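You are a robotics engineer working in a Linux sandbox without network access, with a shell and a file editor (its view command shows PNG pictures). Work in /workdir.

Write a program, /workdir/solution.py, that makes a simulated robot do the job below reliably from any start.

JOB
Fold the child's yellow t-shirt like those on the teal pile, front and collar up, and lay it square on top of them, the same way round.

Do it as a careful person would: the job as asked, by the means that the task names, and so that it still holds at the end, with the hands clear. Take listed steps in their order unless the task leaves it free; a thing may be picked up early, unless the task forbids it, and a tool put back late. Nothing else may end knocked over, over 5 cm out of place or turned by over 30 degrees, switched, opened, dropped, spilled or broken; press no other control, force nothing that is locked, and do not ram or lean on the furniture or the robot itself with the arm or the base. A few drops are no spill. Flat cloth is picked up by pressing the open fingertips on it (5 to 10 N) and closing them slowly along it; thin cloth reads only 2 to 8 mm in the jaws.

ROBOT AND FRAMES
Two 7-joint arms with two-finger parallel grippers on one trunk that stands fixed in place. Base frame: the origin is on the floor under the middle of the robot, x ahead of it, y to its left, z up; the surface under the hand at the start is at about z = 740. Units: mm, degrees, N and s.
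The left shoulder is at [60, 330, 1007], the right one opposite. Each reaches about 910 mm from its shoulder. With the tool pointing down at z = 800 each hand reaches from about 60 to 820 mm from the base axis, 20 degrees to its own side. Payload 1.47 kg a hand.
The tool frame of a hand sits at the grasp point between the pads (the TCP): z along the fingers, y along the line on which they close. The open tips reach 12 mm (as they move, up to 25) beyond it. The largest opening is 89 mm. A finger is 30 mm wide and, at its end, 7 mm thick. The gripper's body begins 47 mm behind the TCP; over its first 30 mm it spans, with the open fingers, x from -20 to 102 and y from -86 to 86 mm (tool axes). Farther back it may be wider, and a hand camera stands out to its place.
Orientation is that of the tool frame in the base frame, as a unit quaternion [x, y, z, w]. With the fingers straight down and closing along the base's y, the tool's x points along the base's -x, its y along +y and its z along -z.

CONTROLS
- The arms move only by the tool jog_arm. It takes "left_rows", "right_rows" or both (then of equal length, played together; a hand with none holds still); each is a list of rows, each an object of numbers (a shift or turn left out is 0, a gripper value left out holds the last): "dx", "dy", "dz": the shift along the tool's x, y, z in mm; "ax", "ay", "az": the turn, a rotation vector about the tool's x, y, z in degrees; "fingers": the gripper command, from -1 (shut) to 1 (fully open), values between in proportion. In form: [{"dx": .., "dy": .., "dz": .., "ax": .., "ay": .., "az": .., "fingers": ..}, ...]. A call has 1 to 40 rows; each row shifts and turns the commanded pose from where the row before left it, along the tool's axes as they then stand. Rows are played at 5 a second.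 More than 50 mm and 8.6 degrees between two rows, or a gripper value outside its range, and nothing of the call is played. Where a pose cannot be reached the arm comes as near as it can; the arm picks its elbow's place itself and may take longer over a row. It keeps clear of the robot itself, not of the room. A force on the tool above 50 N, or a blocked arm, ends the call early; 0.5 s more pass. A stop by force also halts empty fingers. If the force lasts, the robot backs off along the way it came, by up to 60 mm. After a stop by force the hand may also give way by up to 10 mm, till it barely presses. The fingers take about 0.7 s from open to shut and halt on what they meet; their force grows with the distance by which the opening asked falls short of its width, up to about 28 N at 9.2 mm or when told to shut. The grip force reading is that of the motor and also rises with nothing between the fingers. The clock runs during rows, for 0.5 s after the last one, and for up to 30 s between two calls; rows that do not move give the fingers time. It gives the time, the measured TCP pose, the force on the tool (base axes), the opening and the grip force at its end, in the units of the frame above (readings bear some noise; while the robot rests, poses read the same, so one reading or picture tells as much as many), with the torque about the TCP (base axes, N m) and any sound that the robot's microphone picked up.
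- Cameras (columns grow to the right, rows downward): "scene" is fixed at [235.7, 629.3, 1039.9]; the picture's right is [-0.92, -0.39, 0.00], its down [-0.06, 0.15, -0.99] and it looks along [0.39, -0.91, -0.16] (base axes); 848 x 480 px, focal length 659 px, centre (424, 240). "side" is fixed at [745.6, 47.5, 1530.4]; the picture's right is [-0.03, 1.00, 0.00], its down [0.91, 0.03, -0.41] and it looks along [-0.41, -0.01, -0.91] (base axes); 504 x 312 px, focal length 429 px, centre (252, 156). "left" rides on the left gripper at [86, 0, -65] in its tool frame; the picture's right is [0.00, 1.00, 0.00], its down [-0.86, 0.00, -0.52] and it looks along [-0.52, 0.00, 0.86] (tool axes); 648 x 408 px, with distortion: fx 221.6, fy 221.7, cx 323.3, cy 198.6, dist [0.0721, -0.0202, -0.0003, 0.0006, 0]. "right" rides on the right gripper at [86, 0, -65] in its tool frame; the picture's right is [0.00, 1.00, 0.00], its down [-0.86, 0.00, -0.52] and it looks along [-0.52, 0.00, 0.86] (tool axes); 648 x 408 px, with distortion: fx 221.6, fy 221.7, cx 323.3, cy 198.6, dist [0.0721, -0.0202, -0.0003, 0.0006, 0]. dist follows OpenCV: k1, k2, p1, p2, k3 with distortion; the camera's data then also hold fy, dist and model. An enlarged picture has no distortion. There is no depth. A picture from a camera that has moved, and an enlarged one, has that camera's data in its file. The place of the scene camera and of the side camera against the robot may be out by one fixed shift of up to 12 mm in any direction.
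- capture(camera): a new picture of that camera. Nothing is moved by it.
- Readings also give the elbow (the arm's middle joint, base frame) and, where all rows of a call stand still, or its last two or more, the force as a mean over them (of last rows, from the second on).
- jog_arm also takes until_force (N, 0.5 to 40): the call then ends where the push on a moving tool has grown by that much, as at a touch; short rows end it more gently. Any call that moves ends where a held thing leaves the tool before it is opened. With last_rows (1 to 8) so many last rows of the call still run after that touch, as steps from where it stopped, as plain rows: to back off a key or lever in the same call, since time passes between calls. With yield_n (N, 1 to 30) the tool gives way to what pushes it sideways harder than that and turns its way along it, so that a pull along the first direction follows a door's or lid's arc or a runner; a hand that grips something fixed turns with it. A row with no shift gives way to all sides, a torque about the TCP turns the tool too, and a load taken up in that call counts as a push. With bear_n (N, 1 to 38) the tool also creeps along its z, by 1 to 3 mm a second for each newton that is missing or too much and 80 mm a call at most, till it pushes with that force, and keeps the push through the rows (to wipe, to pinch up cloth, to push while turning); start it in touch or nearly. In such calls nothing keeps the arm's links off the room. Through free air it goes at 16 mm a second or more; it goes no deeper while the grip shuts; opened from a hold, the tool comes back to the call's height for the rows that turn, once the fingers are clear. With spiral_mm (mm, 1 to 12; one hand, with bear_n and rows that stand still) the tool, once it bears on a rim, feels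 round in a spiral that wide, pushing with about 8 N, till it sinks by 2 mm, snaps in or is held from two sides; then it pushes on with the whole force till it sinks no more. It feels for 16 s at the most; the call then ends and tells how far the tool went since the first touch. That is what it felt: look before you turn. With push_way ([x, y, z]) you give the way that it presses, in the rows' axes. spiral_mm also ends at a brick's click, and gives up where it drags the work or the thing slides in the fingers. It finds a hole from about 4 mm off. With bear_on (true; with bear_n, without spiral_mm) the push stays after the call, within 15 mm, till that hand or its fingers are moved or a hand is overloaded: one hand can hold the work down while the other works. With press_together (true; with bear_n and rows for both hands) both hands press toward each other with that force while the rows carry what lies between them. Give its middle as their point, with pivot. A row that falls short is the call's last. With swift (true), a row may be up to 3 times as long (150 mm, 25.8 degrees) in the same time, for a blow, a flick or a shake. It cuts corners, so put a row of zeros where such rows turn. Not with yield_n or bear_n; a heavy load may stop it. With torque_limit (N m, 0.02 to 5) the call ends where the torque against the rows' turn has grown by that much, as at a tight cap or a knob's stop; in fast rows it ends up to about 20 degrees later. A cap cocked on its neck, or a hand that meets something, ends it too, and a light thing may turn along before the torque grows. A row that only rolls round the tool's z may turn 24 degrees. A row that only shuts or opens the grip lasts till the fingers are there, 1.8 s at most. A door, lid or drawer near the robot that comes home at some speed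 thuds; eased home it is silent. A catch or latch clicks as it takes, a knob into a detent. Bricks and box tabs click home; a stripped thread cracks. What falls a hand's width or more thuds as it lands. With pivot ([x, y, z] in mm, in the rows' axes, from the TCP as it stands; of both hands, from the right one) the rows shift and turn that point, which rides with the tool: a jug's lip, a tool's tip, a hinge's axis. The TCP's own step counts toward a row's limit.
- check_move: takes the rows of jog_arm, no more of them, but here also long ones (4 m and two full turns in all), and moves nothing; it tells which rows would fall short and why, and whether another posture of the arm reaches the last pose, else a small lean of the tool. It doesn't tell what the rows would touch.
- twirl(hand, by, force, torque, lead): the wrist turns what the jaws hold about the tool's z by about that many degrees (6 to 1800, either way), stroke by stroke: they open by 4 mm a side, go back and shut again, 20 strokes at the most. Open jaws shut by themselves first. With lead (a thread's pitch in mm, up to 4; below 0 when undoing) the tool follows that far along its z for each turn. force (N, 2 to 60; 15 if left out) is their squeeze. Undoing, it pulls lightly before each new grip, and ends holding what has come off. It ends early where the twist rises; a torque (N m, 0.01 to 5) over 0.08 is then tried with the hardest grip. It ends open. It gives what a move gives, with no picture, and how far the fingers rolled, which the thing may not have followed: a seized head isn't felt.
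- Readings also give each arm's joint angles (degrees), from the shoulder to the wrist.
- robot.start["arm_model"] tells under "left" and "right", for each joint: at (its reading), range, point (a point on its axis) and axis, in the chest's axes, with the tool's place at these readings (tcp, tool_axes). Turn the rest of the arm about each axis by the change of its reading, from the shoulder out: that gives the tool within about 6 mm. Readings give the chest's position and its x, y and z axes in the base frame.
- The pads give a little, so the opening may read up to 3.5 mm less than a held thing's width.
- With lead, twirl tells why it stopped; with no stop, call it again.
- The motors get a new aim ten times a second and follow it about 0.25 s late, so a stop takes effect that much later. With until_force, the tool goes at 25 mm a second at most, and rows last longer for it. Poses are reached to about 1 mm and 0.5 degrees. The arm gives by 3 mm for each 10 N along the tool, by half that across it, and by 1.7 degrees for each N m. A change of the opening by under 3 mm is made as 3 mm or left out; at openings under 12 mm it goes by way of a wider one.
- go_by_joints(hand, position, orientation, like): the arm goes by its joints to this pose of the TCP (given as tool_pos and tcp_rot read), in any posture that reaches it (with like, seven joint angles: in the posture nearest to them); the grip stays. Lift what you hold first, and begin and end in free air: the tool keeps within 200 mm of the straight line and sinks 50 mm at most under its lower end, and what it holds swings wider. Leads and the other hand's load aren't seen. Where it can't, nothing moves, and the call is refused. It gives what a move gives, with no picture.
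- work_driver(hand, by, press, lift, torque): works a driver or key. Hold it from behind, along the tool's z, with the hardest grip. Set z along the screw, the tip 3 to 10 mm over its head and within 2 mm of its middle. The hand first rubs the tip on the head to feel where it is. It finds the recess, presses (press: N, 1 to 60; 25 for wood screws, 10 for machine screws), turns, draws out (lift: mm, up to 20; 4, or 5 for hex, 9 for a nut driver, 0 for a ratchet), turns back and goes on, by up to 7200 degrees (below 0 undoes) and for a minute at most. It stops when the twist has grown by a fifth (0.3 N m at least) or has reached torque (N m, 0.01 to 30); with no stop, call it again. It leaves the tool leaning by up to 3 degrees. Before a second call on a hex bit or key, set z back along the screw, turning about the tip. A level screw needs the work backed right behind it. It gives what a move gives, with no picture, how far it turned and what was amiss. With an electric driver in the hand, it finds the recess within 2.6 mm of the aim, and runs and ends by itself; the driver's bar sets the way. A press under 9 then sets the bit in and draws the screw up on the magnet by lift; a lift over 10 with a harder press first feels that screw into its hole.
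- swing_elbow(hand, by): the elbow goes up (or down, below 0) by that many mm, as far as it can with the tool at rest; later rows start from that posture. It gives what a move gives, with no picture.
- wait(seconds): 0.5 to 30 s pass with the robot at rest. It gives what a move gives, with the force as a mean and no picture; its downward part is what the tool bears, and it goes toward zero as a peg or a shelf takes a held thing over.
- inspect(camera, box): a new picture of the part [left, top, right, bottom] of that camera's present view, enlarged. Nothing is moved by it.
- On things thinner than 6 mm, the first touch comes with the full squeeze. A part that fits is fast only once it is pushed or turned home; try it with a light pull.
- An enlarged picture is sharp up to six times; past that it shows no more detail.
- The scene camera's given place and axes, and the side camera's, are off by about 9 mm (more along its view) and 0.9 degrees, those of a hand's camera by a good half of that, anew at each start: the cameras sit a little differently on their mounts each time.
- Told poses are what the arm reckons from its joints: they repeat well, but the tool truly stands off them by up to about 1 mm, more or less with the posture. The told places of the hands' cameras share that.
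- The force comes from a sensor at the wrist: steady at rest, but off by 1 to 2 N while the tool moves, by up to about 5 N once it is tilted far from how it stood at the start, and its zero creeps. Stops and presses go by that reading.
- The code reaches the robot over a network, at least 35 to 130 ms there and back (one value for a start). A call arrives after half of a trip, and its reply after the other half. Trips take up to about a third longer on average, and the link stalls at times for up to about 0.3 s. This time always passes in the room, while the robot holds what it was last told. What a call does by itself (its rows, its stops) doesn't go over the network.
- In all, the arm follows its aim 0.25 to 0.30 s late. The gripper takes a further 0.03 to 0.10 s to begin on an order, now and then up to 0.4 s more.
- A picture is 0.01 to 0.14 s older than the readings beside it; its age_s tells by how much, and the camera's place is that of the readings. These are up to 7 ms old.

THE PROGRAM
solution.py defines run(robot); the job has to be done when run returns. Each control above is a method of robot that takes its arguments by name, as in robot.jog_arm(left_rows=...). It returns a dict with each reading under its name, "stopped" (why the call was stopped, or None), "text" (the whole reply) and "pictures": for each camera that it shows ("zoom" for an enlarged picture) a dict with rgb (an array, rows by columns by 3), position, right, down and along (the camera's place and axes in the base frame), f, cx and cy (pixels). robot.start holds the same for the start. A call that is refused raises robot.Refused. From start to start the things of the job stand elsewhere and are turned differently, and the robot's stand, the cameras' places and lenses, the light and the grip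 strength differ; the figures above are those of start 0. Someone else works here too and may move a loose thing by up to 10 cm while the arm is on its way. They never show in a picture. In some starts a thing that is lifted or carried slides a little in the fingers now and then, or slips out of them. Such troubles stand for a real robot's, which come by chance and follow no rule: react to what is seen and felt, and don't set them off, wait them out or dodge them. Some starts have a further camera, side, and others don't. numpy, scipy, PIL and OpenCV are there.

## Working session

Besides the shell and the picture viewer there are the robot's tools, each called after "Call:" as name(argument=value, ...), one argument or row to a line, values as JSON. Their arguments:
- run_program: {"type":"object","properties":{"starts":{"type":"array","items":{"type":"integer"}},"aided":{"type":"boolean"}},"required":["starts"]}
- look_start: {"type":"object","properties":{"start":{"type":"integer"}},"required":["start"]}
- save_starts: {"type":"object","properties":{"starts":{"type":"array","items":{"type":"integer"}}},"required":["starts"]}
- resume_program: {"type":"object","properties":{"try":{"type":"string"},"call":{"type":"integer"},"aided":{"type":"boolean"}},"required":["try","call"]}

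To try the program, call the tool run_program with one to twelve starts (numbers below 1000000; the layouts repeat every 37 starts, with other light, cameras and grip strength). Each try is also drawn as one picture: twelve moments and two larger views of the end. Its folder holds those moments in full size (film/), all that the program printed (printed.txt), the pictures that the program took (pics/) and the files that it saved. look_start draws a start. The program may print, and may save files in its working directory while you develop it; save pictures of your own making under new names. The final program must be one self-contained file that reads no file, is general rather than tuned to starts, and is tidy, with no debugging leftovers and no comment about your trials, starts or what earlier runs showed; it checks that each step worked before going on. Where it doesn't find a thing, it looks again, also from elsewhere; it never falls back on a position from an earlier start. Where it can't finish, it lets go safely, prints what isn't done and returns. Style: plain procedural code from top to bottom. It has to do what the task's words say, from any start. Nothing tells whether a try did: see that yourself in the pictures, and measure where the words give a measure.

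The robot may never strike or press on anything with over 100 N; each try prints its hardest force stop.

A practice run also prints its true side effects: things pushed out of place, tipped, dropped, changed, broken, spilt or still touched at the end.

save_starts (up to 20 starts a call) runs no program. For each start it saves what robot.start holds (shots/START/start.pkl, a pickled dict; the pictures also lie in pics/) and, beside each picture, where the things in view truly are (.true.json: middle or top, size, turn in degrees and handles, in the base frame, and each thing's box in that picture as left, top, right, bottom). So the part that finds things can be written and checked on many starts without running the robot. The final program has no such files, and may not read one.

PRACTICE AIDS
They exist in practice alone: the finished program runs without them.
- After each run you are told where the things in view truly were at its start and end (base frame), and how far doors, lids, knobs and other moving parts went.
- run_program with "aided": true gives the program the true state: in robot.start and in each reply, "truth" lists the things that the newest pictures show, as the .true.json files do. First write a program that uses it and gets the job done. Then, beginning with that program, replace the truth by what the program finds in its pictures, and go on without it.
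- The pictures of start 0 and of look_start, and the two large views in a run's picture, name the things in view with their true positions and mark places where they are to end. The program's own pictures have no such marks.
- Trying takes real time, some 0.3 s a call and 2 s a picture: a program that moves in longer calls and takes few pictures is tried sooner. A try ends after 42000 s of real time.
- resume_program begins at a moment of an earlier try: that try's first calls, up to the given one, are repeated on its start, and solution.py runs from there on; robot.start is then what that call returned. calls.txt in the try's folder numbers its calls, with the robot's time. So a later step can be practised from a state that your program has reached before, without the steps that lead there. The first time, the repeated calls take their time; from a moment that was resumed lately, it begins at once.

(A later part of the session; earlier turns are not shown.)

```bash
cd /workdir; cat src/a_core.py src/c_hands.py
```

```text
"""Spread a crumpled t-shirt, fold it like those on the pile and lay it on top of them.

Lengths are in mm and angles in degrees. Points on the table are (x, y) in the base frame and
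heights are counted from the table top. A hand's place is that of its fingertips.
"""
import cv2
import numpy as np
from scipy import ndimage
from scipy.optimize import least_squares
from scipy.spatial.transform import Rotation

HANDS = ("left", "right")
SIDE = {"left": 1, "right": -1}
SHOULDER = {"left": np.array([60.0, 330.0]), "right": np.array([60.0, -330.0])}
OPEN = 89.0                  # widest opening
TIP = 24.3                   # fingertips beyond the TCP at small openings
LENS = np.array([86.0, 0.0, -65.0])   # a hand camera's nominal place in the tool frame
CELL = 2.0                   # mesh of the top views
MAP_X, MAP_Y = np.arange(100, 1000, CELL), np.arange(-860, 620, CELL)

S = {}                       # the robot, its last readings and what has been measured


class Setback(Exception):
    """A step did not work; the shirt has to be looked at afresh."""


# ---------------------------------------------------------------- geometry

def unit(v):
    return np.asarray(v, float) / np.linalg.norm(v)


def left_of(v):
    return np.array([-v[1], v[0]])


def bearing(v):
    return np.degrees(np.arctan2(v[1], v[0]))


def heading(angle):
    return np.array([np.cos(np.radians(angle)), np.sin(np.radians(angle))])


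def fit_line(t, value):
    """Slope, offset and typical misfit of a straight line, unmoved by a few strays."""
    keep = np.ones(len(t), bool)
    for _ in range(3):
        slope, offset = np.polyfit(t[keep], value[keep], 1)
        misfit = np.abs(value - slope * t - offset)
        keep = misfit <= max(2.0, np.percentile(misfit, 75))
    return slope, offset, np.percentile(misfit, 85)


# ---------------------------------------------------------------- arms

def call(name, **arguments):
    reply = getattr(S["robot"], name)(**arguments)
    S["read"].update(reply)
    return reply


def reading(hand, name):
    return np.array(S["read"][f"{hand}_{name}"], float)


def attitude(yaw, lean):
    """Fingers down, closing along y turned by yaw, then tilted so that they point toward lean."""
    tilt = Rotation.from_rotvec([lean[1], -lean[0], 0], degrees=True)
    return tilt * Rotation.from_euler("z", yaw, degrees=True) * Rotation.from_quat([0, 1, 0, 0])


def tool_pose(hand, pose):
    turn = attitude(pose["yaw"], pose["lean"])
    tip = np.array([*pose["at"], S["table"][hand] + pose["up"]])
    return tip - turn.apply([0, 0, TIP]), turn


def adopt_reading(hand):
    """Take the measured pose as the commanded one."""
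    pose, turn = S["pose"][hand], Rotation.from_quat(reading(hand, "tcp_rot"))
    along = turn.apply([0, 0, 1])
    tip = reading(hand, "tool_pos") + TIP * along
    lean = along[:2] / np.sinc(np.arccos(-along[2].clip(-1, 1)) / np.pi) * 180 / np.pi
    twist = (attitude(pose["yaw"], lean).inv() * turn).as_rotvec(degrees=True)[2]
    S["pose"][hand] = dict(pose, at=tip[:2], up=tip[2] - S["table"][hand], lean=lean, yaw=pose["yaw"] - twist)


def blend(a, b, share):
    return {key: a[key] + (np.asarray(b[key], float) - a[key]) * share for key in a}


def move(ways, step=45.0, rows=1, **options):
    """Lead the hands together through their waypoints; tells whether they got to the end.

    A waypoint gives any of at, up, yaw, lean and gap; what it leaves out stays. Each leg takes
    at least `rows` rows (or the waypoint's own "rows") of at most `step` mm.
    """
    poses = {hand: [S["pose"][hand]] for hand in ways}
    for leg in zip(*ways.values()):
        count, ends = rows, {}
        for hand, waypoint in zip(ways, leg):
            start = poses[hand][-1]
            ends[hand] = {key: np.asarray(waypoint.get(key, start[key]), float) for key in start}
            shift = np.linalg.norm(tool_pose(hand, ends[hand])[0] - tool_pose(hand, start)[0])
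            turn = np.hypot(ends[hand]["yaw"] - start["yaw"], np.linalg.norm(ends[hand]["lean"] - start["lean"]))
            turn /= 20.0 if shift < 1e-6 and not np.any(start["lean"]) else 8.0
            count = max(count, waypoint.get("rows", 1), int(np.ceil(max(shift / step, turn))))
        for hand in ways:
            start = poses[hand][-1]
            poses[hand] += [blend(start, ends[hand], (i + 1) / count) for i in range(count)]
    total = len(next(iter(poses.values()))) - 1
    for first in range(0, total, 40):
        last, played = min(first + 40, total), {}
        for hand in ways:
            played[f"{hand}_rows"] = []
            for a, b in zip(poses[hand][first:last], poses[hand][first + 1:last + 1]):
                (p, turn_p), (q, turn_q) = tool_pose(hand, a), tool_pose(hand, b)
                values = [*turn_p.inv().apply(q - p), *(turn_p.inv() * turn_q).as_rotvec(degrees=True),
                          np.clip(2 * b["gap"] / OPEN - 1, -1, 1)]
                played[f"{hand}_rows"].append(dict(zip(("dx", "dy", "dz", "ax", "ay", "az", "fingers"), map(float, values))))
        stopped = call("jog_arm", **played, **options)["stopped"]
        arrived = not stopped
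        for hand in ways:
            S["pose"][hand] = poses[hand][last]
            place, turn = tool_pose(hand, S["pose"][hand])
            astray = np.linalg.norm(reading(hand, "tool_pos") - place)
            askew = np.degrees((turn.inv() * Rotation.from_quat(reading(hand, "tcp_rot"))).magnitude())
            if askew > 4 or astray > 15 and "bear_n" not in options:
                arrived = False
            if not arrived or "bear_n" in options or reading(hand, "wrist_force")[2] < 2:
                adopt_reading(hand)
        if not arrived:
            return False
    return True


def yaw_for(hand, closing, point, near):
    """The yaw within the wrist's range at this point that closes along `closing`, nearest to `near`."""
    outward = SIDE[hand] * bearing(point - SHOULDER[hand])
    choices = bearing(closing) - 90 + 180 * np.arange(-3, 4)
    choices = [yaw for yaw in choices if 8 < SIDE[hand] * yaw - outward < 350]
    return min(choices, key=lambda yaw: abs(yaw - near))


def within_reach(hand, at, up, lean=(0.0, 0.0), toward=None):
    """A waypoint with the least further lean (outward, unless told) that lets the arm reach it."""
    outward = at - SHOULDER[hand]
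    toward = unit(outward) if toward is None else toward * np.sign(toward @ outward)
    for angle in range(60):
        tilt = lean + angle * toward
        wrist = np.array([*outward, S["table"][hand] + up - 1007]) - attitude(0, tilt).apply([0, 0, 271])
        if np.linalg.norm(wrist) < 701:
            break
    return {"at": at, "up": up, "lean": tilt}


def reset_posture(hand, pose):
    """Go to a pose in free air with the elbow straight up."""
    place, turn = tool_pose(hand, pose)
    inward = -SIDE[hand] * bearing(pose["at"] - SHOULDER[hand])
    like = [inward, 0, 0, 100, 0, 80, inward + SIDE[hand] * pose["yaw"] - 180]
    try:
        call("go_by_joints", hand=hand, position=place.tolist(), orientation=turn.as_quat().tolist(),
             like=[float(angle) for angle in like])
    except S["robot"].Refused:
        return False
    S["pose"][hand]["yaw"] = pose["yaw"]
    adopt_reading(hand)
    return True


# ---------------------------------------------------------------- cameras

def shoot(hand):
    """A picture from a hand's camera, with its pose corrected by the measured mount."""
    camera = dict(call("capture", camera=hand)["pictures"][hand])
    tool = Rotation.from_quat(reading(hand, "tcp_rot"))
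    shift, roll = S["mount"][hand]
    camera["position"] = camera["position"] + tool.apply(shift)
    for axis in ("right", "down", "along"):
        camera[axis] = Rotation.from_rotvec(tool.apply(roll)).apply(camera[axis])
    camera.update(hand=hand, tool=tool, tcp=reading(hand, "tool_pos"), gap=float(reading(hand, "gripper_width")))
    return camera


def project(camera, points):
    offset = np.asarray(points, float) - camera["position"]
    depth = np.maximum(offset @ camera["along"], 1e-3)
    x, y = offset @ camera["right"] / depth, offset @ camera["down"] / depth
    k1, k2, p1, p2, k3 = camera["dist"]
    r2 = np.minimum(x * x + y * y, 3.2)
    scale = 1 + k1 * r2 + k2 * r2 ** 2 + k3 * r2 ** 3
    x, y = (x * scale + 2 * p1 * x * y + p2 * (r2 + 2 * x * x), y * scale + p1 * (r2 + 2 * y * y) + 2 * p2 * x * y)
    return np.stack([camera["cx"] - 0.5 + camera["f"] * x, camera["cy"] - 0.5 + camera["fy"] * y], -1)


def project_from_tool(camera, points):
    return project(camera, camera["tcp"] + camera["tool"].apply(np.array(points, float)))


def measure_mount(hand):
    """Find how the camera sits on the hand from where the open fingertips show against the table."""
    S["mount"][hand] = (np.zeros(3), np.zeros(3))
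    camera = shoot(hand)
    corners = [[15, side * (camera["gap"] / 2 + 4.2), 9.9] for side in (-1, 1)]
    seen = []
    for pixel in project_from_tool(camera, corners):
        left, top = pixel.astype(int) - [34, 28]
        window = cv2.resize(camera["rgb"][top:top + 68, left:left + 68].max(2).astype(np.float32), None, fx=4, fy=4)
        dark, bright = np.percentile(window, [3, 60])
        finger = largest_blob(opened(window < dark + 0.35 * (bright - dark), 14))
        row = np.argmax(finger.sum(1) >= 24)
        if row == 0 or row > 240 or finger[row + 4].sum() > 90:
            return False
        column = np.nonzero(finger[row + 2:row + 6])[1].mean()
        seen.append([left + (column + 0.5) / 4 - 0.5, top + (row + 0.5) / 4 - 0.5])
    sight = unit([15, 0, 9.9] - LENS)

    def misfit(error):
        moved = LENS + Rotation.from_rotvec(-error[3] * sight).apply(corners - LENS - error[:3])
        return (project_from_tool(camera, moved) - seen).ravel()

    error = least_squares(misfit, np.zeros(4)).x
    if np.linalg.norm(error[:3]) > 22 or abs(error[3]) > 0.035:
        return False
    S["mount"][hand] = (error[:3], error[3] * sight)
    return True


def clear_view(camera):
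    """The pixels that the hand's own fingers do not hide."""
    clear = np.ones(camera["rgb"].shape[:2], np.uint8)
    half = camera["gap"] / 2
    tip = TIP if half < 25 else TIP - (half - 25) * 0.6
    for side in (-1, 1):
        box = [[x, side * (half + y), z] for x in (-17, 17)
               for y, z in ((-2, tip + 2), (10, tip + 2), (-2, tip - 45), (24, tip - 45), (-12, -50), (45, -50))]
        cv2.fillConvexPoly(clear, cv2.convexHull(project_from_tool(camera, box).astype(np.int32)), 0)
    clear[int(0.83 * len(clear)):] = 0
    return cv2.erode(clear, np.ones((5, 5), np.uint8))


def sample(camera, points, up):
    """The colours that a camera sees at these places and heights, and which of them it sees."""
    height = np.broadcast_to(S["table"][camera["hand"]] + up, points.shape[:-1])
    pixel = project(camera, np.dstack([points, height])).astype(np.float32)
    colour = cv2.remap(cv2.GaussianBlur(camera["rgb"].astype(np.float32), (0, 0), 0.7), pixel, None, cv2.INTER_LINEAR)
    return colour + 2, cv2.remap(clear_view(camera), pixel, None, cv2.INTER_NEAREST) > 0


def map_points():
    return np.stack(np.meshgrid(MAP_X, MAP_Y, indexing="ij"), -1)


def patch(origin, axis, along, across):
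    """A mesh of points: rows along the axis, columns across it to its left."""
    return origin + along[:, None, None] * axis + across[None, :, None] * left_of(axis)


def cut(field, points):
    """A top view's values at these points."""
    cell = ((points - [MAP_X[0], MAP_Y[0]]) / CELL)[..., ::-1].astype(np.float32)
    return cv2.remap(field.astype(np.float32), cell, None, cv2.INTER_LINEAR)


def largest_blob(mask):
    labels, count = ndimage.label(mask)
    return labels == 1 + np.argmax(np.bincount(labels.ravel())[1:]) if count else mask


def disc(radius):
    size = 2 * int(round(radius / CELL)) + 1
    return cv2.getStructuringElement(cv2.MORPH_ELLIPSE, (size, size))


def opened(mask, radius):
    return cv2.morphologyEx(mask.astype(np.uint8), cv2.MORPH_OPEN, disc(radius)) > 0


def closed(mask, radius):
    return cv2.morphologyEx(mask.astype(np.uint8), cv2.MORPH_CLOSE, disc(radius)) > 0


def outline(mask):
    contour = max(cv2.findContours(mask.astype(np.uint8), cv2.RETR_EXTERNAL, cv2.CHAIN_APPROX_NONE)[0], key=len)
    return contour[:, 0, ::-1] * CELL + [MAP_X[0], MAP_Y[0]]


def spans(mask, scale):
    """For each row of a mask its first and last place on that scale; NaN for an empty row."""
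    some = np.where(mask.any(1), 1.0, np.nan)
    return some * scale[mask.argmax(1)], some * scale[::-1][mask[:, ::-1].argmax(1)]



# ---------------------------------------------------------------- looking round

def lookout(hand):
    return {"at": np.array([S["near"] + 135, S["line"] + SIDE[hand] * 150]), "up": 390.0,
            "yaw": 0.0, "lean": np.zeros(2), "gap": OPEN}


def withdraw(hands=HANDS):
    """Raise the empty hands to where their cameras overlook the work, and undo any twist in the arms."""
    ways = {}
    for hand in hands:
        pose, goal = S["pose"][hand], lookout(hand)
        ways[hand] = [within_reach(hand, pose["at"], max(pose["up"], 110), pose["lean"]),
                      dict(goal, yaw=pose["yaw"] - np.clip(pose["yaw"], -40, 40)), goal]
    arrived = move(ways)
    for hand in hands:
        inward = -SIDE[hand] * bearing(lookout(hand)["at"] - SHOULDER[hand])
        log("joints", hand, S["read"][f"{hand}_joint angles"], inward)
        if not arrived or abs(reading(hand, "joint angles")[0] - inward) > 45:
            reset_posture(hand, lookout(hand))


def look():
    """Survey the table; if the shirt is not wholly in view, from further places as well."""
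    withdraw()
    cameras = [shoot(hand) for hand in HANDS]
    view = survey(cameras)
    for shift in ([-50, 130], [150, 0]):
        if view is not None and not view["cut off"]:
            break
        move({hand: [{"at": lookout(hand)["at"] + np.array(shift) * [1, SIDE[hand]], "yaw": SIDE[hand] * 15}]
              for hand in HANDS})
        cameras += [shoot(hand) for hand in HANDS]
        view = survey(cameras)
        withdraw()
    if view is None:
        raise Setback("the shirt is not in view")
    return view


def gauge(hand, view):
    """On a bare spot of the table, measure the hand's camera mount and the table's height."""
    room = ndimage.distance_transform_edt(view["wood"]) * CELL
    wanted = np.array([S["near"] + 120, view["outline"][:, 1].mean() + SIDE[hand] * 210])
    merit = np.minimum(room, 100) - 0.15 * np.linalg.norm(map_points() - wanted, axis=-1)
    spot = map_points()[np.unravel_index(merit.argmax(), merit.shape)]
    move({hand: [{"at": spot, "up": 170, "yaw": SIDE[hand] * 10}, {"up": 110}]})
    colour, seen = sample(shoot(hand), patch(spot, heading(10), np.arange(-25.0, 26), np.arange(-60.0, 61)), 0.0)
    mounted = touched = False
    if (shirt_score(hand, colour)[seen] < 0).mean() > 0.9:
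        move({hand: [{"up": 18}]})
        mounted = measure_mount(hand)
        move({hand: [{"up": 14, "gap": 30, "rows": 3}]})
        touched = not move({hand: [{"up": -15}]}, step=3, until_force=4)
    if touched:
        S["table"][hand] += S["pose"][hand]["up"] + 0.3 * reading(hand, "wrist_force")[2]
        adopt_reading(hand)
    log("gauge", hand, mounted, touched, S["mount"][hand], S["table"][hand])
    withdraw([hand])
    return mounted and touched


def prepare(robot):
    """Bring the arms into a known posture, find the table's free part and gauge both hands."""
    S.update(robot=robot, read=dict(robot.start), table={}, mount={}, pose={}, colours={}, near=240.0, line=0.0)
    for hand in HANDS:
        S["table"][hand], S["mount"][hand], S["pose"][hand] = 740.0, (np.zeros(3), np.zeros(3)), lookout(hand)
        adopt_reading(hand)
    for hand in HANDS:
        reset_posture(hand, lookout(hand))
    view = look()
    S["near"], left_edge = table_edges(view)
    S["line"] = min(0.0, left_edge - 250)
    pile = teal_blob(shoot("right"), 40.0)
    if pile is not None:
        S["pile"] = box_of(pile)
        S["line"] = max(S["line"], S["pile"]["middle"][1] + 400)
    for hand in HANDS:
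        if not gauge(hand, view) and not gauge(hand, look()):
            print(f"The {hand} hand could not be gauged; going on with its nominal figures.")


# ---------------------------------------------------------------- handling cloth

def pinch(grips, gap, inset=3.0, height=10.0, gather=True, outlined=True):
    """Pinch up the cloth's edge.

    A grip gives a point on the edge, the way inward, the wished yaw and perhaps a lean. Where the
    edge is outlined against the table, its place is checked from close by before it is taken.
    With `gather` the inner finger stands still, so that the cloth is not drawn outward.
    """
    ways, places, hover = {}, {}, height + 55
    for hand, grip in grips.items():
        place = places[hand] = grip["edge"] + (gap / 2 + inset) * grip["inward"]
        yaw, lean = yaw_for(hand, grip["inward"], place, grip["yaw"]), grip.get("lean", np.zeros(2))
        crosses = len(grips) > 1 and SIDE[hand] * place[1] < -60
        before = (np.array([place[0], 0.0]), hover + 10) if crosses else (place, 150)
        ways[hand] = [{"yaw": yaw - np.clip(yaw - S["pose"][hand]["yaw"], -40, 40), "lean": np.zeros(2)},
                      dict(within_reach(hand, *before, lean), yaw=yaw, gap=gap), within_reach(hand, place, hover, lean)]
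    if not move(ways):
        raise Setback("the edge is out of reach")
    for hand, grip in grips.items():
        camera = shoot(hand)
        for outward, wanted in [(-grip["inward"], gap / 2 + inset)] * outlined + grip.get("beside", []):
            distance = edge_distance(camera, places[hand], outward)
            log("snap", hand, distance, wanted)
            if distance is None or abs(distance - wanted) > 25:
                raise Setback("the edge is not where it was seen")
            places[hand] = places[hand] + (distance - wanted) * outward
        level = left_of(grip["inward"]) if abs(unit(places[hand] - SHOULDER[hand]) @ grip["inward"]) < 0.75 else None
        low = within_reach(hand, places[hand], height, grip.get("lean", np.zeros(2)), level)
        low["up"] += 15 * np.sin(np.radians(np.linalg.norm(low["lean"])))
        ways[hand] = [dict(low, up=low["up"] + 10), low]
    if not move(ways):
        raise Setback("something is in the way of the fingers")
    for hand, grip in grips.items():
        shut = {"at": places[hand] + gather * gap / 2 * grip["inward"], "gap": 0, "rows": 6}
        ways[hand] = [{"rows": 5 + int(height / 4)}, shut, {"rows": 2}]
    move(ways, bear_n=PRESS)
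    if min(reading(hand, "gripper_width") for hand in grips) < 1.0:
        raise Setback("the fingers closed on nothing")


def carry(ways, **options):
    """Move with cloth in the hands, which has to stay there."""
    arrived = move(ways, **options)
    stopped = S["read"]["stopped"] or ""
    if "held thing" in stopped or min(reading(hand, "gripper_width") for hand in ways) < 0.1:
        raise Setback("the cloth slipped from the fingers")
    if not arrived and not (stopped and "until_force" in options):
        raise Setback("the way is blocked")
    return arrived


def let_go(onward, gap=34.0, sweep=0.0):
    """Open the fingers, drawing them a little onward, and lift them off the cloth."""
    ways = {}
    for hand, way in onward.items():
        pose = S["pose"][hand]
        up = pose["up"] + gap / 2 * np.sin(np.radians(abs(pose["lean"] @ way)))
        ways[hand] = [{"at": pose["at"] + 8 * way, "up": up, "gap": gap, "rows": 3}, {"at": pose["at"] + (12 + sweep) * way, "rows": 2},
                      within_reach(hand, pose["at"] + (16 + sweep) * way - 0.7 * pose["lean"] @ way * way, up + 40, pose["lean"])]
    move(ways, step=20)


def abreast(middle, half, angle, up, leans=None):
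    """Waypoints with the left hand on that bearing from the middle and the right one opposite."""
    across = S["pose"]["left"]["at"] - S["pose"]["right"]["at"]
    turn = (angle - bearing(across) + 180) % 360 - 180
    return {hand: dict(within_reach(hand, middle + SIDE[hand] * half * heading(angle), up, leans[hand] if leans else np.zeros(2)),
                       yaw=S["pose"][hand]["yaw"] + turn) for hand in HANDS}


def in_turn(*stages):
    return {hand: [stage[hand] for stage in stages] for hand in HANDS}


def span():
    """The middle between the hands, half their distance and the left one's bearing from there."""
    left, right = S["pose"]["left"]["at"], S["pose"]["right"]["at"]
    return (left + right) / 2, np.linalg.norm(left - right) / 2, bearing(left - right)


# ---------------------------------------------------------------- spreading the shirt

def hang_by(ends):
    """Take the shirt by these two points, hang it up and stretch it between the hands."""
    inward = unit(ends[1] - ends[0])
    turn = (270 - bearing(-inward)) % 360 - 180
    pinch({hand: {"edge": end, "inward": SIDE[hand] * inward, "yaw": SIDE[hand] * 180 - turn}
           for hand, end in zip(HANDS, ends)}, SLEEVE_GAP, inset=SLEEVE_INSET, height=16, gather=False)
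    middle, half, angle = span()
    aloft = np.array([S["near"] + 200, S["line"]])
    carry(in_turn(abreast(middle, half, angle, 40), abreast(aloft, min(half, 190), 90, 440)))
    carry(in_turn(abreast(aloft, 270, 90, 440)), step=10, until_force=2.5)


def faces_robot():
    """Whether the hanging shirt turns its print to the robot; the cameras are on the other side."""
    middle, half, angle = span()
    carry(in_turn(abreast(middle, half - 8, angle, 440, {hand: -SIDE[hand] * 28 * heading(angle) for hand in HANDS})))
    down, across = np.meshgrid(np.arange(20.0, 170), np.arange(-60.0, 61), indexing="ij")
    chest = middle + across[..., None] * heading(angle)
    strength = [lettering(*sample(shoot(hand), chest, 440 - down)) for hand in HANDS]
    log("hanging print", strength)
    return max(strength) < 0.125


def change_hands():
    """Put the hanging shirt down turned by a quarter, and take each of its ends with the other hand."""
    middle = np.array([S["near"] + 235, S["line"]])
    carry(in_turn(abreast(middle, 215, 45, 380), *[abreast(middle + [0, y], 205, 0, up) for y, up in ((80, 330), (-50, 40), (-60, 7))]))
    let_go({hand: SIDE[hand] * heading(0) for hand in HANDS})
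    points = outline(largest_blob(opened(look()["cloth"], 12)))
    ends = [points[np.argmax(way * points[:, 0] - 0.3 * np.abs(points[:, 1] - middle[1] + 60))] for way in (-1, 1)]
    hang_by(ends)


def spread(view):
    """Stretch the shirt between the two points that lie farthest apart and lay it on its front, hem away."""
    points = outline(largest_blob(opened(view["cloth"], 12)))
    apart = np.linalg.norm(points[:, None] - points, axis=-1)
    hang_by(sorted(points[list(np.unravel_index(apart.argmax(), apart.shape))], key=lambda point: -point[1]))
    half = span()[1] - 5
    if not faces_robot():
        change_hands()
        half = span()[1] - 5
    end = np.array([S["near"] + FOLD_AT, S["line"]])
    path = ((TRAVEL - 10, 400), (TRAVEL, 335), (TRAVEL / 2 + 25, 185), (28, 30), (0, 7))
    carry(in_turn(*[abreast(end + [x, 0], half, 90, up) for x, up in path]), step=40)
    let_go({hand: SIDE[hand] * heading(90) for hand in HANDS})
```

```bash
cd /workdir; cat src/d_fold.py; cat dev/wrap.py dev/v1.py dev/build.py
```

```text
# ---------------------------------------------------------------- folding

def turn_over(point, inward, land, tilt=0.0, sweep=0.0, upto=180, arc=0.7):
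    """Carry what the hands hold over the line through that point and lay it down beyond."""
    ways = {}
    for hand in HANDS:
        start, lean = S["pose"][hand]["at"], S["pose"][hand]["lean"]
        lean = lean if np.linalg.norm(lean) < 13 else np.zeros(2)
        radius = (point - start) @ inward
        ways[hand] = [within_reach(hand, start + radius * (1 - np.cos(angle)) * inward,
                                   arc * radius * np.sin(angle) + land * min(1, angle + 0.3),
                                   lean - tilt * angle / np.radians(upto) * inward, left_of(inward))
                      for angle in np.radians(np.linspace(30, upto, 6))]
    carry(ways, step=25)
    let_go({hand: inward for hand in HANDS}, sweep=sweep)


def side_by_side(places, inward):
    """Grips for hands that work close together: cameras outward and wrists leaning apart."""
    places = sorted(places, key=lambda place: -place[1])
    across = left_of(inward) * np.sign(inward[0])
    return {hand: {"edge": place, "inward": inward, "yaw": SIDE[hand] * 270, "lean": -SIDE[hand] * APART * across}
            for hand, place in zip(HANDS, places)}


def unfold_collar(hem):
    """Raise the hem till the shoulders, which lie doubled over the back, fall open, and draw the shirt out flat."""
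    corners = sorted(hem["corners"], key=lambda corner: -corner[1])
    across = unit(corners[0] - corners[1])
    pinch({hand: {"edge": corner - 20 * SIDE[hand] * across, "inward": hem["axis"], "yaw": SIDE[hand] * 180,
                  "beside": [(SIDE[hand] * across, 20)]} for hand, corner in zip(HANDS, corners)}, HEM_GAP)
    middle, half, angle = span()
    fold, end = middle + (hem["length"] - 20) * hem["axis"], np.array([S["near"] + 440, S["line"]])
    rise = [abreast(middle + share * (fold - middle), half, angle, up) for share, up in ((0.05, 60), (0.35, 0.7 * HIGH), (0.9, HIGH), (1 + PAST / 280, HIGH))]
    carry(in_turn(*rise), step=30)
    dev_pictures()
    top = span()[0]
    carry(in_turn(*[abreast(top + share * (end - top), half, 90, up) for share, up in ((0.3, HIGH - 30), (0.65, 0.55 * HIGH), (0.94, 30), (1, 8))]), step=35)
    let_go({hand: heading(0) for hand in HANDS})


def fold_side(view, origin, axis, side, distance):
    """Fold one side with its sleeve inward, about the line at that distance from the axis."""
    outward = side * left_of(axis)
    along, edges = profile(opened(view["cloth"], 14), origin, axis)
    reach = side * edges[side]
    sleeve = np.argmax(np.where(along > along[-1] - 190, reach + 0.1 * along, -np.inf))
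    hem = np.searchsorted(along, along[0] + 30)
    near, far = sorted((origin + along[i] * axis + reach[i] * outward for i in (hem, sleeve)), key=lambda point: point[0])
    own, other = HANDS if (outward[1] > 0) == OWN_FAR else HANDS[::-1]
    pinch({own: {"edge": far, "inward": -outward, "yaw": 0}, other: {"edge": near, "inward": -outward, "yaw": 0}}, SIDE_GAP)
    turn_over(origin + distance * outward, -outward, **SIDE_TURN)


def fold_sides(view, hem):
    """Fold both sides onto the back; gives the way from hem to collar."""
    origin = hem["middle"]
    neck, misfit = find_neck(view["cloth"], origin, hem["axis"])
    axis = unit(neck - origin)
    log("neck", neck, misfit, axis)
    fold_side(view, origin, axis, 1, WIDTH / 2)
    view = look()
    along, edges = profile(view["cloth"], origin, axis)
    body = (along > along[0] + 30) & (along < along[-1] - 70)
    slope, offset, misfit = fit_line(along[body], edges[1][body])
    neck, _ = find_neck(view["cloth"], origin, axis)
    origin, axis = origin + offset * left_of(axis), unit(axis + slope * left_of(axis))
    half = (origin - neck) @ left_of(axis)
    log("first fold", slope, offset, misfit, half)
    width = np.clip(2 * half, WIDTH - 6, WIDTH + 6)
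    fold_side(view, origin - width / 2 * left_of(axis), axis, -1, width / 2)
    return axis


def fold_in_half(axis):
    """Lay the hem end of the strip over its collar end."""
    strip = box_of(look()["cloth"])
    log("strip", strip)
    axis = strip["axis"] * np.sign(strip["axis"] @ axis)
    hem = strip["middle"] - axis * strip["length"] / 2
    pinch(side_by_side([hem + side * (strip["width"] / 2 - 28) * left_of(axis) for side in (1, -1)], axis), HALF_GAP, height=16)
    turn_over(hem + (strip["length"] - LENGTH + PACKET_INSET + PACKET_GAP / 2) * axis, axis, **HALF_TURN)
    return axis


# ---------------------------------------------------------------- the pile

def view_of_pile():
    """A picture of the pile from straight above."""
    move({"right": [{"at": S["pile"]["middle"] - [0, 50], "up": 330, "yaw": -90, "lean": np.array([0.0, 20.0]), "gap": OPEN}]})
    return shoot("right")


def measure_pile():
    """Find the top shirt of the pile, which end its collar is at, and the board's left edge."""
    camera = view_of_pile()
    mask = teal_blob(camera, PILE_TOP - 6)
    pile = box_of(mask)
    dips = [neck_dip(mask, pile, way * pile["axis"]) for way in (1, -1)]
    if dips[1] > dips[0]:
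        pile["axis"] = -pile["axis"]
    pile["board"] = board_edge(camera, pile)
    log("pile", pile, dips)
    S["pile"] = pile


def push_board(start, end):
    """Slide the board along y with the sides of the right hand's fingers."""
    x, yaw = S["pile"]["middle"][0], -270 if end > start else -90
    back = np.sign(start - end)
    move({"right": [{"at": np.array([x, start + 25 * back]), "up": 200, "yaw": yaw, "gap": 46, "lean": np.zeros(2)}, {"up": 25}]})
    move({"right": [{"up": 2}]}, step=6)
    move({"right": [{"at": np.array([x, end])}]}, step=PUSH_STEP)
    move({"right": [{"at": np.array([x, end + 20 * back]), "up": 8}, {"up": 200}]})


def lay_on_pile(axis):
    """Take the folded shirt by its fold and lay it on the pile, turning it onto its back."""
    withdraw()
    measure_pile()
    home = S["pile"]["board"]
    half = home - S["pile"]["middle"][1] + 15
    push_board(S["pile"]["middle"][1] - half - 10, -270 - half)
    S["pile"]["middle"][1] = -270
    measure_pile()
    packet = box_of(look()["cloth"])
    log("packet", packet)
    if abs(packet["axis"] @ axis) < 0.7:
        packet.update(axis=left_of(packet["axis"]), length=packet["width"], width=packet["length"])
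    axis = packet["axis"] * np.sign(packet["axis"] @ axis)
    pile = S["pile"]
    fold = packet["middle"] - axis * packet["length"] / 2
    grips = side_by_side([fold + side * (packet["width"] / 2 - EDGE) * left_of(axis) for side in (1, -1)], axis)
    pinch(grips, PACKET_GAP, inset=PACKET_INSET, height=30)
    leans = {hand: grips[hand]["lean"] for hand in HANDS}
    middle, half, angle = span()
    free, up = FREE, S["pose"]["right"]["up"]
    carry(in_turn(*[abreast(middle + free * share * axis, half, angle, up + free * rise, leans)
                    for share, rise in ((0.06, 0.34), (0.25, 0.7), (0.5, 1), (0.5, 1.4))]), step=30)
    dev_pictures()
    collar, angle = pile["middle"] + pile["axis"] * 112, bearing(pile["axis"]) + 90
    carry(in_turn(abreast(collar + DRAG * pile["axis"], half, angle, PILE_TOP + free + 60, leans)), step=35)
    dev_pictures()
    carry(in_turn(*[abreast(collar + (DRAG - (free + DRAG) * share) * pile["axis"], half, angle, PILE_TOP + 16 + free * rise, leans)
                    for share, rise in ((0.08, 0.95), (0.35, 0.75), (0.7, 0.42), (0.92, 0.14), (1, 0))]), step=20)
    let_go({hand: -pile["axis"] for hand in HANDS})
    move({hand: [within_reach(hand, S["pose"][hand]["at"] + [0, SIDE[hand] * 40], 220, S["pose"][hand]["lean"])] for hand in HANDS})
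    withdraw(["left"])
    view_of_pile()
    dev_pictures()
    if RETURN:
        push_board(pile["board"] + 25, home + 20)
        S["pile"]["middle"][1] += home - pile["board"]
        view_of_pile()


def run(robot):
    prepare(robot)
    for _ in range(5):
        try:
            view = look()
            hem = find_hem(view)
            log("view", hem and {k: hem[k] for k in ("middle", "axis", "width", "length", "misfit")})
            if hem is None:
                if "spread" in S:
                    break
                S["spread"] = True
                spread(view)
            elif hem["length"] < 340:
                unfold_collar(hem)
            else:
                lay_on_pile(fold_in_half(fold_sides(view, hem)))
                break
        except Setback as setback:
            log("SETBACK", setback)
            let_go({hand: np.zeros(2) for hand in HANDS})
    withdraw()


# ---- dev
import time as _time
np.set_printoptions(precision=1, suppress=True, linewidth=250)
PRESS=7; SLEEVE_GAP=30; HEM_GAP=26; SIDE_GAP=26; HALF_GAP=32; ARC=0.7; LAND=10; WIDTH=186; LENGTH=224; APART=12
SLEEVE_INSET=-8; FREE=211; PILE_TOP=50; PACKET_GAP=32; PACKET_INSET=3; SWAP=False; TRAVEL=410; FLAP_INSET=10; OVER=8; UNFOLD=dict(land=10); SIDE_TURN=dict(land=14); HALF_TURN=dict(land=20); OWN_FAR=False; RETURN=False; HIGH=340; PAST=30; FOLD_AT=80; PUSH_STEP=18; EDGE=28; DRAG=15
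def _f(x):
    if isinstance(x, dict): return "{" + ", ".join(f"{k}: {_f(v)}" for k, v in x.items()) + "}"
    if isinstance(x, (list, tuple)): return "[" + ", ".join(_f(v) for v in x) + "]"
    if isinstance(x, np.ndarray) and x.ndim: return "[" + " ".join(_f(float(v)) for v in x.ravel()) + "]"
    if isinstance(x, (float, np.floating, np.ndarray)): return f"{float(x):.3f}" if abs(x) < 1.01 else f"{float(x):.1f}"
    return str(x)
def log(*a):
    with open("log.txt", "a") as f: print(*[_f(x) for x in a], file=f)
_call = call
_n = [0]
def call(name, **arguments):
    import inspect as _i
    who = [f.function for f in _i.stack(0)[1:7] if f.function not in ("move", "<listcomp>", "<dictcomp>", "carry")][:2]
    try:
        r = _call(name, **arguments)
    except S["robot"].Refused as e:
        log("REFUSED", name, e)
        raise
    _n[0] += 1
    R = S["read"]
    if name in ("capture", "inspect"):
        log(f"#{_n[0]} {name} {arguments['camera']} {who} gap", R.get(arguments['camera'] + "_gripper_width"))
    else:
        log(f"#{_n[0]} t={R['clock']} {name} {who}", *[f"{h[0].upper()} {R[h + '_tool_pos']} w{R[h + '_gripper_width']} F{R[h + '_wrist_force']}" for h in HANDS if h + "_rows" in arguments or arguments.get("hand") == h], r.get("stopped") or "")
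        for l in r["text"].split("\n"):
            if "out of reach" in l or "short by" in l or "clear of" in l or "sound" in l: log("   !!", l[:240])
    t = r.get("truth")
    if t and name == "capture" and arguments["camera"] == "right":
        for x in (t["things"] if isinstance(t, dict) else t):
            if "yellow" in x["name"]: log("   TRUE", x["centre"], x.get("own_corners"), x.get("neck"), x.get("lies_open"), x.get("top_z"))
    return r
def dev_pictures():
    for c in ("scene", "left", "right"): call("capture", camera=c)
_cams = []
_run = run
def run(robot):
    _cams.extend(robot.start["pictures"])
    key = round(robot.start["left_tool_pos"][0] + robot.start["right_tool_pos"][1], 1)
    globals().update(VARIANTS.get(STARTS.get(key), {}))
    log("start", STARTS.get(key), VARIANTS.get(STARTS.get(key)))
    if STARTS.get(key) in (4,5,6,8,10,11,15,16,17,18,22,24,26,27,28,29,33,36): globals()["SWAP"] = True
    t0 = _time.time()
    _run(robot)
    log("wall", _time.time() - t0)

D=dict
VARIANTS={
0:D(HIGH=300,PAST=60,WIDTH=150,EDGE=24),
1:D(HIGH=330,PAST=30,WIDTH=150,EDGE=24,DRAG=80),
2:D(HIGH=360,PAST=0,WIDTH=150,EDGE=24,PACKET_GAP=40,PACKET_INSET=-3),
9:D(HIGH=330,PAST=60,WIDTH=162,EDGE=24),
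20:D(HIGH=390,PAST=0,WIDTH=162,EDGE=24,DRAG=80),
25:D(HIGH=300,PAST=20,WIDTH=162,EDGE=24,PACKET_GAP=40,PACKET_INSET=-3,FOLD_AT=55),
3:D(HIGH=330,PAST=30,WIDTH=162,EDGE=17,FOLD_AT=55,SIDE_TURN=D(land=18,sweep=35)),
7:D(HIGH=360,PAST=30,WIDTH=174,EDGE=20,FOLD_AT=55,DRAG=80),
13:D(HIGH=330,PAST=0,WIDTH=174,EDGE=20,PACKET_GAP=48,PACKET_INSET=-3,FOLD_AT=110),
21:D(HIGH=360,PAST=60,WIDTH=162,EDGE=24,PACKET_GAP=48,PACKET_INSET=-3,FOLD_AT=110,DRAG=0),
23:D(HIGH=280,PAST=60,WIDTH=150,EDGE=20,PACKET_GAP=40,PACKET_INSET=-3,SIDE_TURN=D(land=18,sweep=35),DRAG=50),
30:D(HIGH=440,PAST=0,WIDTH=162,EDGE=24,PACKET_GAP=36,PACKET_INSET=0,DRAG=40),
}
import sys,glob,pickle
src=''.join(open(f).read() for f in sorted(glob.glob('/workdir/src/*.py')))
if len(sys.argv)>1:
    st={}
    for f in glob.glob('/workdir/shots/*/start.pkl'):
        s=pickle.load(open(f,'rb')); st[round(s['left_tool_pos'][0]+s['right_tool_pos'][1],1)]=int(f.split('/')[-2])
    src+=open('/workdir/dev/wrap.py').read()+f'STARTS={st}\nVARIANTS={{}}\n'+open(sys.argv[1]).read()
open('/workdir/solution.py','w').write(src)
compile(src,'s','exec')
```

```bash
cd /workdir; for d in runs/012_start*; do echo == $d; grep -B2 "SETBACK\|!!" $d/log.txt | cut -c1-230; done | head -120
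```

```text
== runs/012_start0
#67 t=123.7 jog_arm ['pinch', 'fold_side'] L [366.2, 241.7, 768.0] w2.3 F[-0.3, 1.5, 6.4] R [651.4, 160.8, 769.2] w3.9 F[-0.1, 1.0, 7.9] 
#68 t=126.9 jog_arm ['turn_over', 'fold_side'] L [360.9, 50.9, 846.8] w2.3 F[-0.5, -0.1, 0.2] R [655.5, 82.5, 796.6] w3.6 F[0.8, 0.5, 0.7] 
   !! left hand out of reach, approached as far as the arm can: row 13 (row 13: the arm would meet the other arm; short by 10.0 mm and 0.0 degrees)
SETBACK the way is blocked
== runs/012_start1
#57 t=112.1 jog_arm ['pinch', 'fold_side'] L [638.9, -130.7, 768.9] w2.3 F[-0.2, -1.6, 7.4] R [337.5, -212.3, 767.4] w5.1 F[0.2, -1.9, 6.9] 
#58 t=117.6 jog_arm ['turn_over', 'fold_side'] L [645.1, -33.4, 789.3] w2.3 F[0.0, -0.1, 0.2] R [343.1, 35.0, 836.6] w2.0 F[0.0, -0.2, 0.0] 
   !! right hand out of reach, approached as far as the arm can: row 15 (row 15: the arm would meet the other arm; short by 17.0 mm and 0.0 degrees)
SETBACK the way is blocked
== runs/012_start13
   TRUE [465.0, 35.0, 747.0] [[666.0, 157.0, 745.0], [694.0, -36.0, 761.0], [425.0, 61.0, 763.0], [343.0, 209.0, 754.0]] [300.0, -2.0, 744.0] 0.630 777.0
snap right None 16.0
SETBACK the edge is not where it was seen
== runs/012_start2
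   TRUE [504.0, 55.0, 749.0] [[709.0, 157.0, 742.0], [721.0, -31.0, 755.0], [417.0, 108.0, 755.0], [365.0, 114.0, 766.0]] [364.0, -11.0, 743.0] 0.530 778.0
snap right None 16.0
SETBACK the edge is not where it was seen
== runs/012_start20
#67 t=133.3 jog_arm ['pinch', 'fold_side'] L [472.4, 161.2, 768.6] w3.3 F[-1.2, 2.3, 8.1] R [684.7, 129.1, 772.7] w4.0 F[-1.0, 1.5, 7.6] 
#68 t=134.5 jog_arm ['turn_over', 'fold_side'] L [472.3, 144.9, 807.4] w3.3 F[-0.3, 0.3, 0.2] R [685.1, 115.0, 785.9] w4.0 F[0.0, 0.2, -0.1] 
   !! left hand out of reach, approached as far as the arm can: row 3 (row 3: the arm would meet the other arm; short by 15.0 mm and 0.0 degrees)
SETBACK the way is blocked
== runs/012_start21
   TRUE [541.0, 53.0, 746.0] [[758.0, 159.0, 742.0], [767.0, -21.0, 755.0], [458.0, 100.0, 752.0], [416.0, 228.0, 752.0]] [353.0, 32.0, 748.0] 0.640 772.0
snap right None 16.0
SETBACK the edge is not where it was seen
== runs/012_start23
#67 t=136.7 jog_arm ['pinch', 'fold_side'] L [402.8, 205.8, 767.8] w3.5 F[0.5, 1.6, 6.4] R [688.1, 133.3, 769.8] w4.1 F[-0.9, 2.6, 6.0] 
#68 t=139.4 jog_arm ['turn_over', 'fold_side'] L [405.6, 72.9, 864.5] w3.2 F[0.0, -0.1, -0.2] R [692.9, 84.3, 803.8] w4.1 F[-0.3, 0.6, 0.6] 
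   !! left hand out of reach, approached as far as the arm can: row 10 (row 10: the arm would meet the other arm; short by 12.0 mm and 0.0 degrees)
SETBACK the way is blocked
== runs/012_start25
#67 t=134.5 jog_arm ['pinch', 'fold_side'] L [380.0, 196.8, 767.0] w2.3 F[-1.2, 2.1, 7.3] R [684.9, 130.2, 770.7] w3.6 F[-1.9, -0.8, 7.4] 
#68 t=137.3 jog_arm ['turn_over', 'fold_side'] L [385.0, 63.8, 852.5] w2.3 F[-0.6, 0.5, -0.1] R [689.6, 84.3, 794.5] w3.6 F[-0.7, -0.2, 0.9] 
   !! left hand out of reach, approached as far as the arm can: row 11 (row 11: the arm would meet the other arm; short by 19.0 mm and 0.0 degrees)
SETBACK the way is blocked
== runs/012_start3
#57 t=108.8 jog_arm ['pinch', 'fold_side'] L [640.8, -132.9, 768.8] w4.0 F[0.2, -1.3, 7.0] R [342.3, -204.1, 767.0] w2.4 F[0.5, -1.6, 6.1] 
#58 t=112.4 jog_arm ['turn_over', 'fold_side'] L [648.8, -31.9, 795.8] w3.6 F[0.0, 0.2, 0.2] R [346.5, 26.1, 837.3] w2.4 F[-0.1, -0.1, 0.2] 
   !! right hand out of reach, approached as far as the arm can: row 15 (row 15: the arm would meet the other arm; short by 20.0 mm and 0.0 degrees)
SETBACK the way is blocked
== runs/012_start30
== runs/012_start7
#67 t=127.0 jog_arm ['pinch', 'fold_side'] L [364.0, 169.1, 769.6] w3.2 F[0.4, 2.2, 6.6] R [635.0, 128.3, 769.6] w4.9 F[-0.6, 1.7, 6.5] 
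#68 t=130.0 jog_arm ['turn_over', 'fold_side'] L [363.1, 69.0, 828.7] w3.2 F[0.2, 0.2, -0.1] R [634.4, 71.7, 794.2] w4.3 F[-0.4, 0.1, 0.1] 
   !! left hand out of reach, approached as far as the arm can: row 8 (row 8: the arm would meet the other arm; short by 20.0 mm and 0.0 degrees)
SETBACK the way is blocked
== runs/012_start9
#57 t=102.8 jog_arm ['pinch', 'fold_side'] L [729.4, -127.8, 770.0] w3.6 F[-1.5, -1.2, 6.8] R [433.1, -209.2, 767.6] w5.9 F[-0.2, -1.9, 7.4] 
#58 t=107.9 jog_arm ['turn_over', 'fold_side'] L [731.8, -37.0, 778.4] w3.6 F[-0.2, -0.2, 0.5] R [423.9, 14.3, 813.6] w2.6 F[0.1, 0.1, 0.0] 
   !! right hand out of reach, approached as far as the arm can: row 16 (row 16: the arm would meet the other arm; short by 17.0 mm and 0.0 degrees)
SETBACK the way is blocked
```

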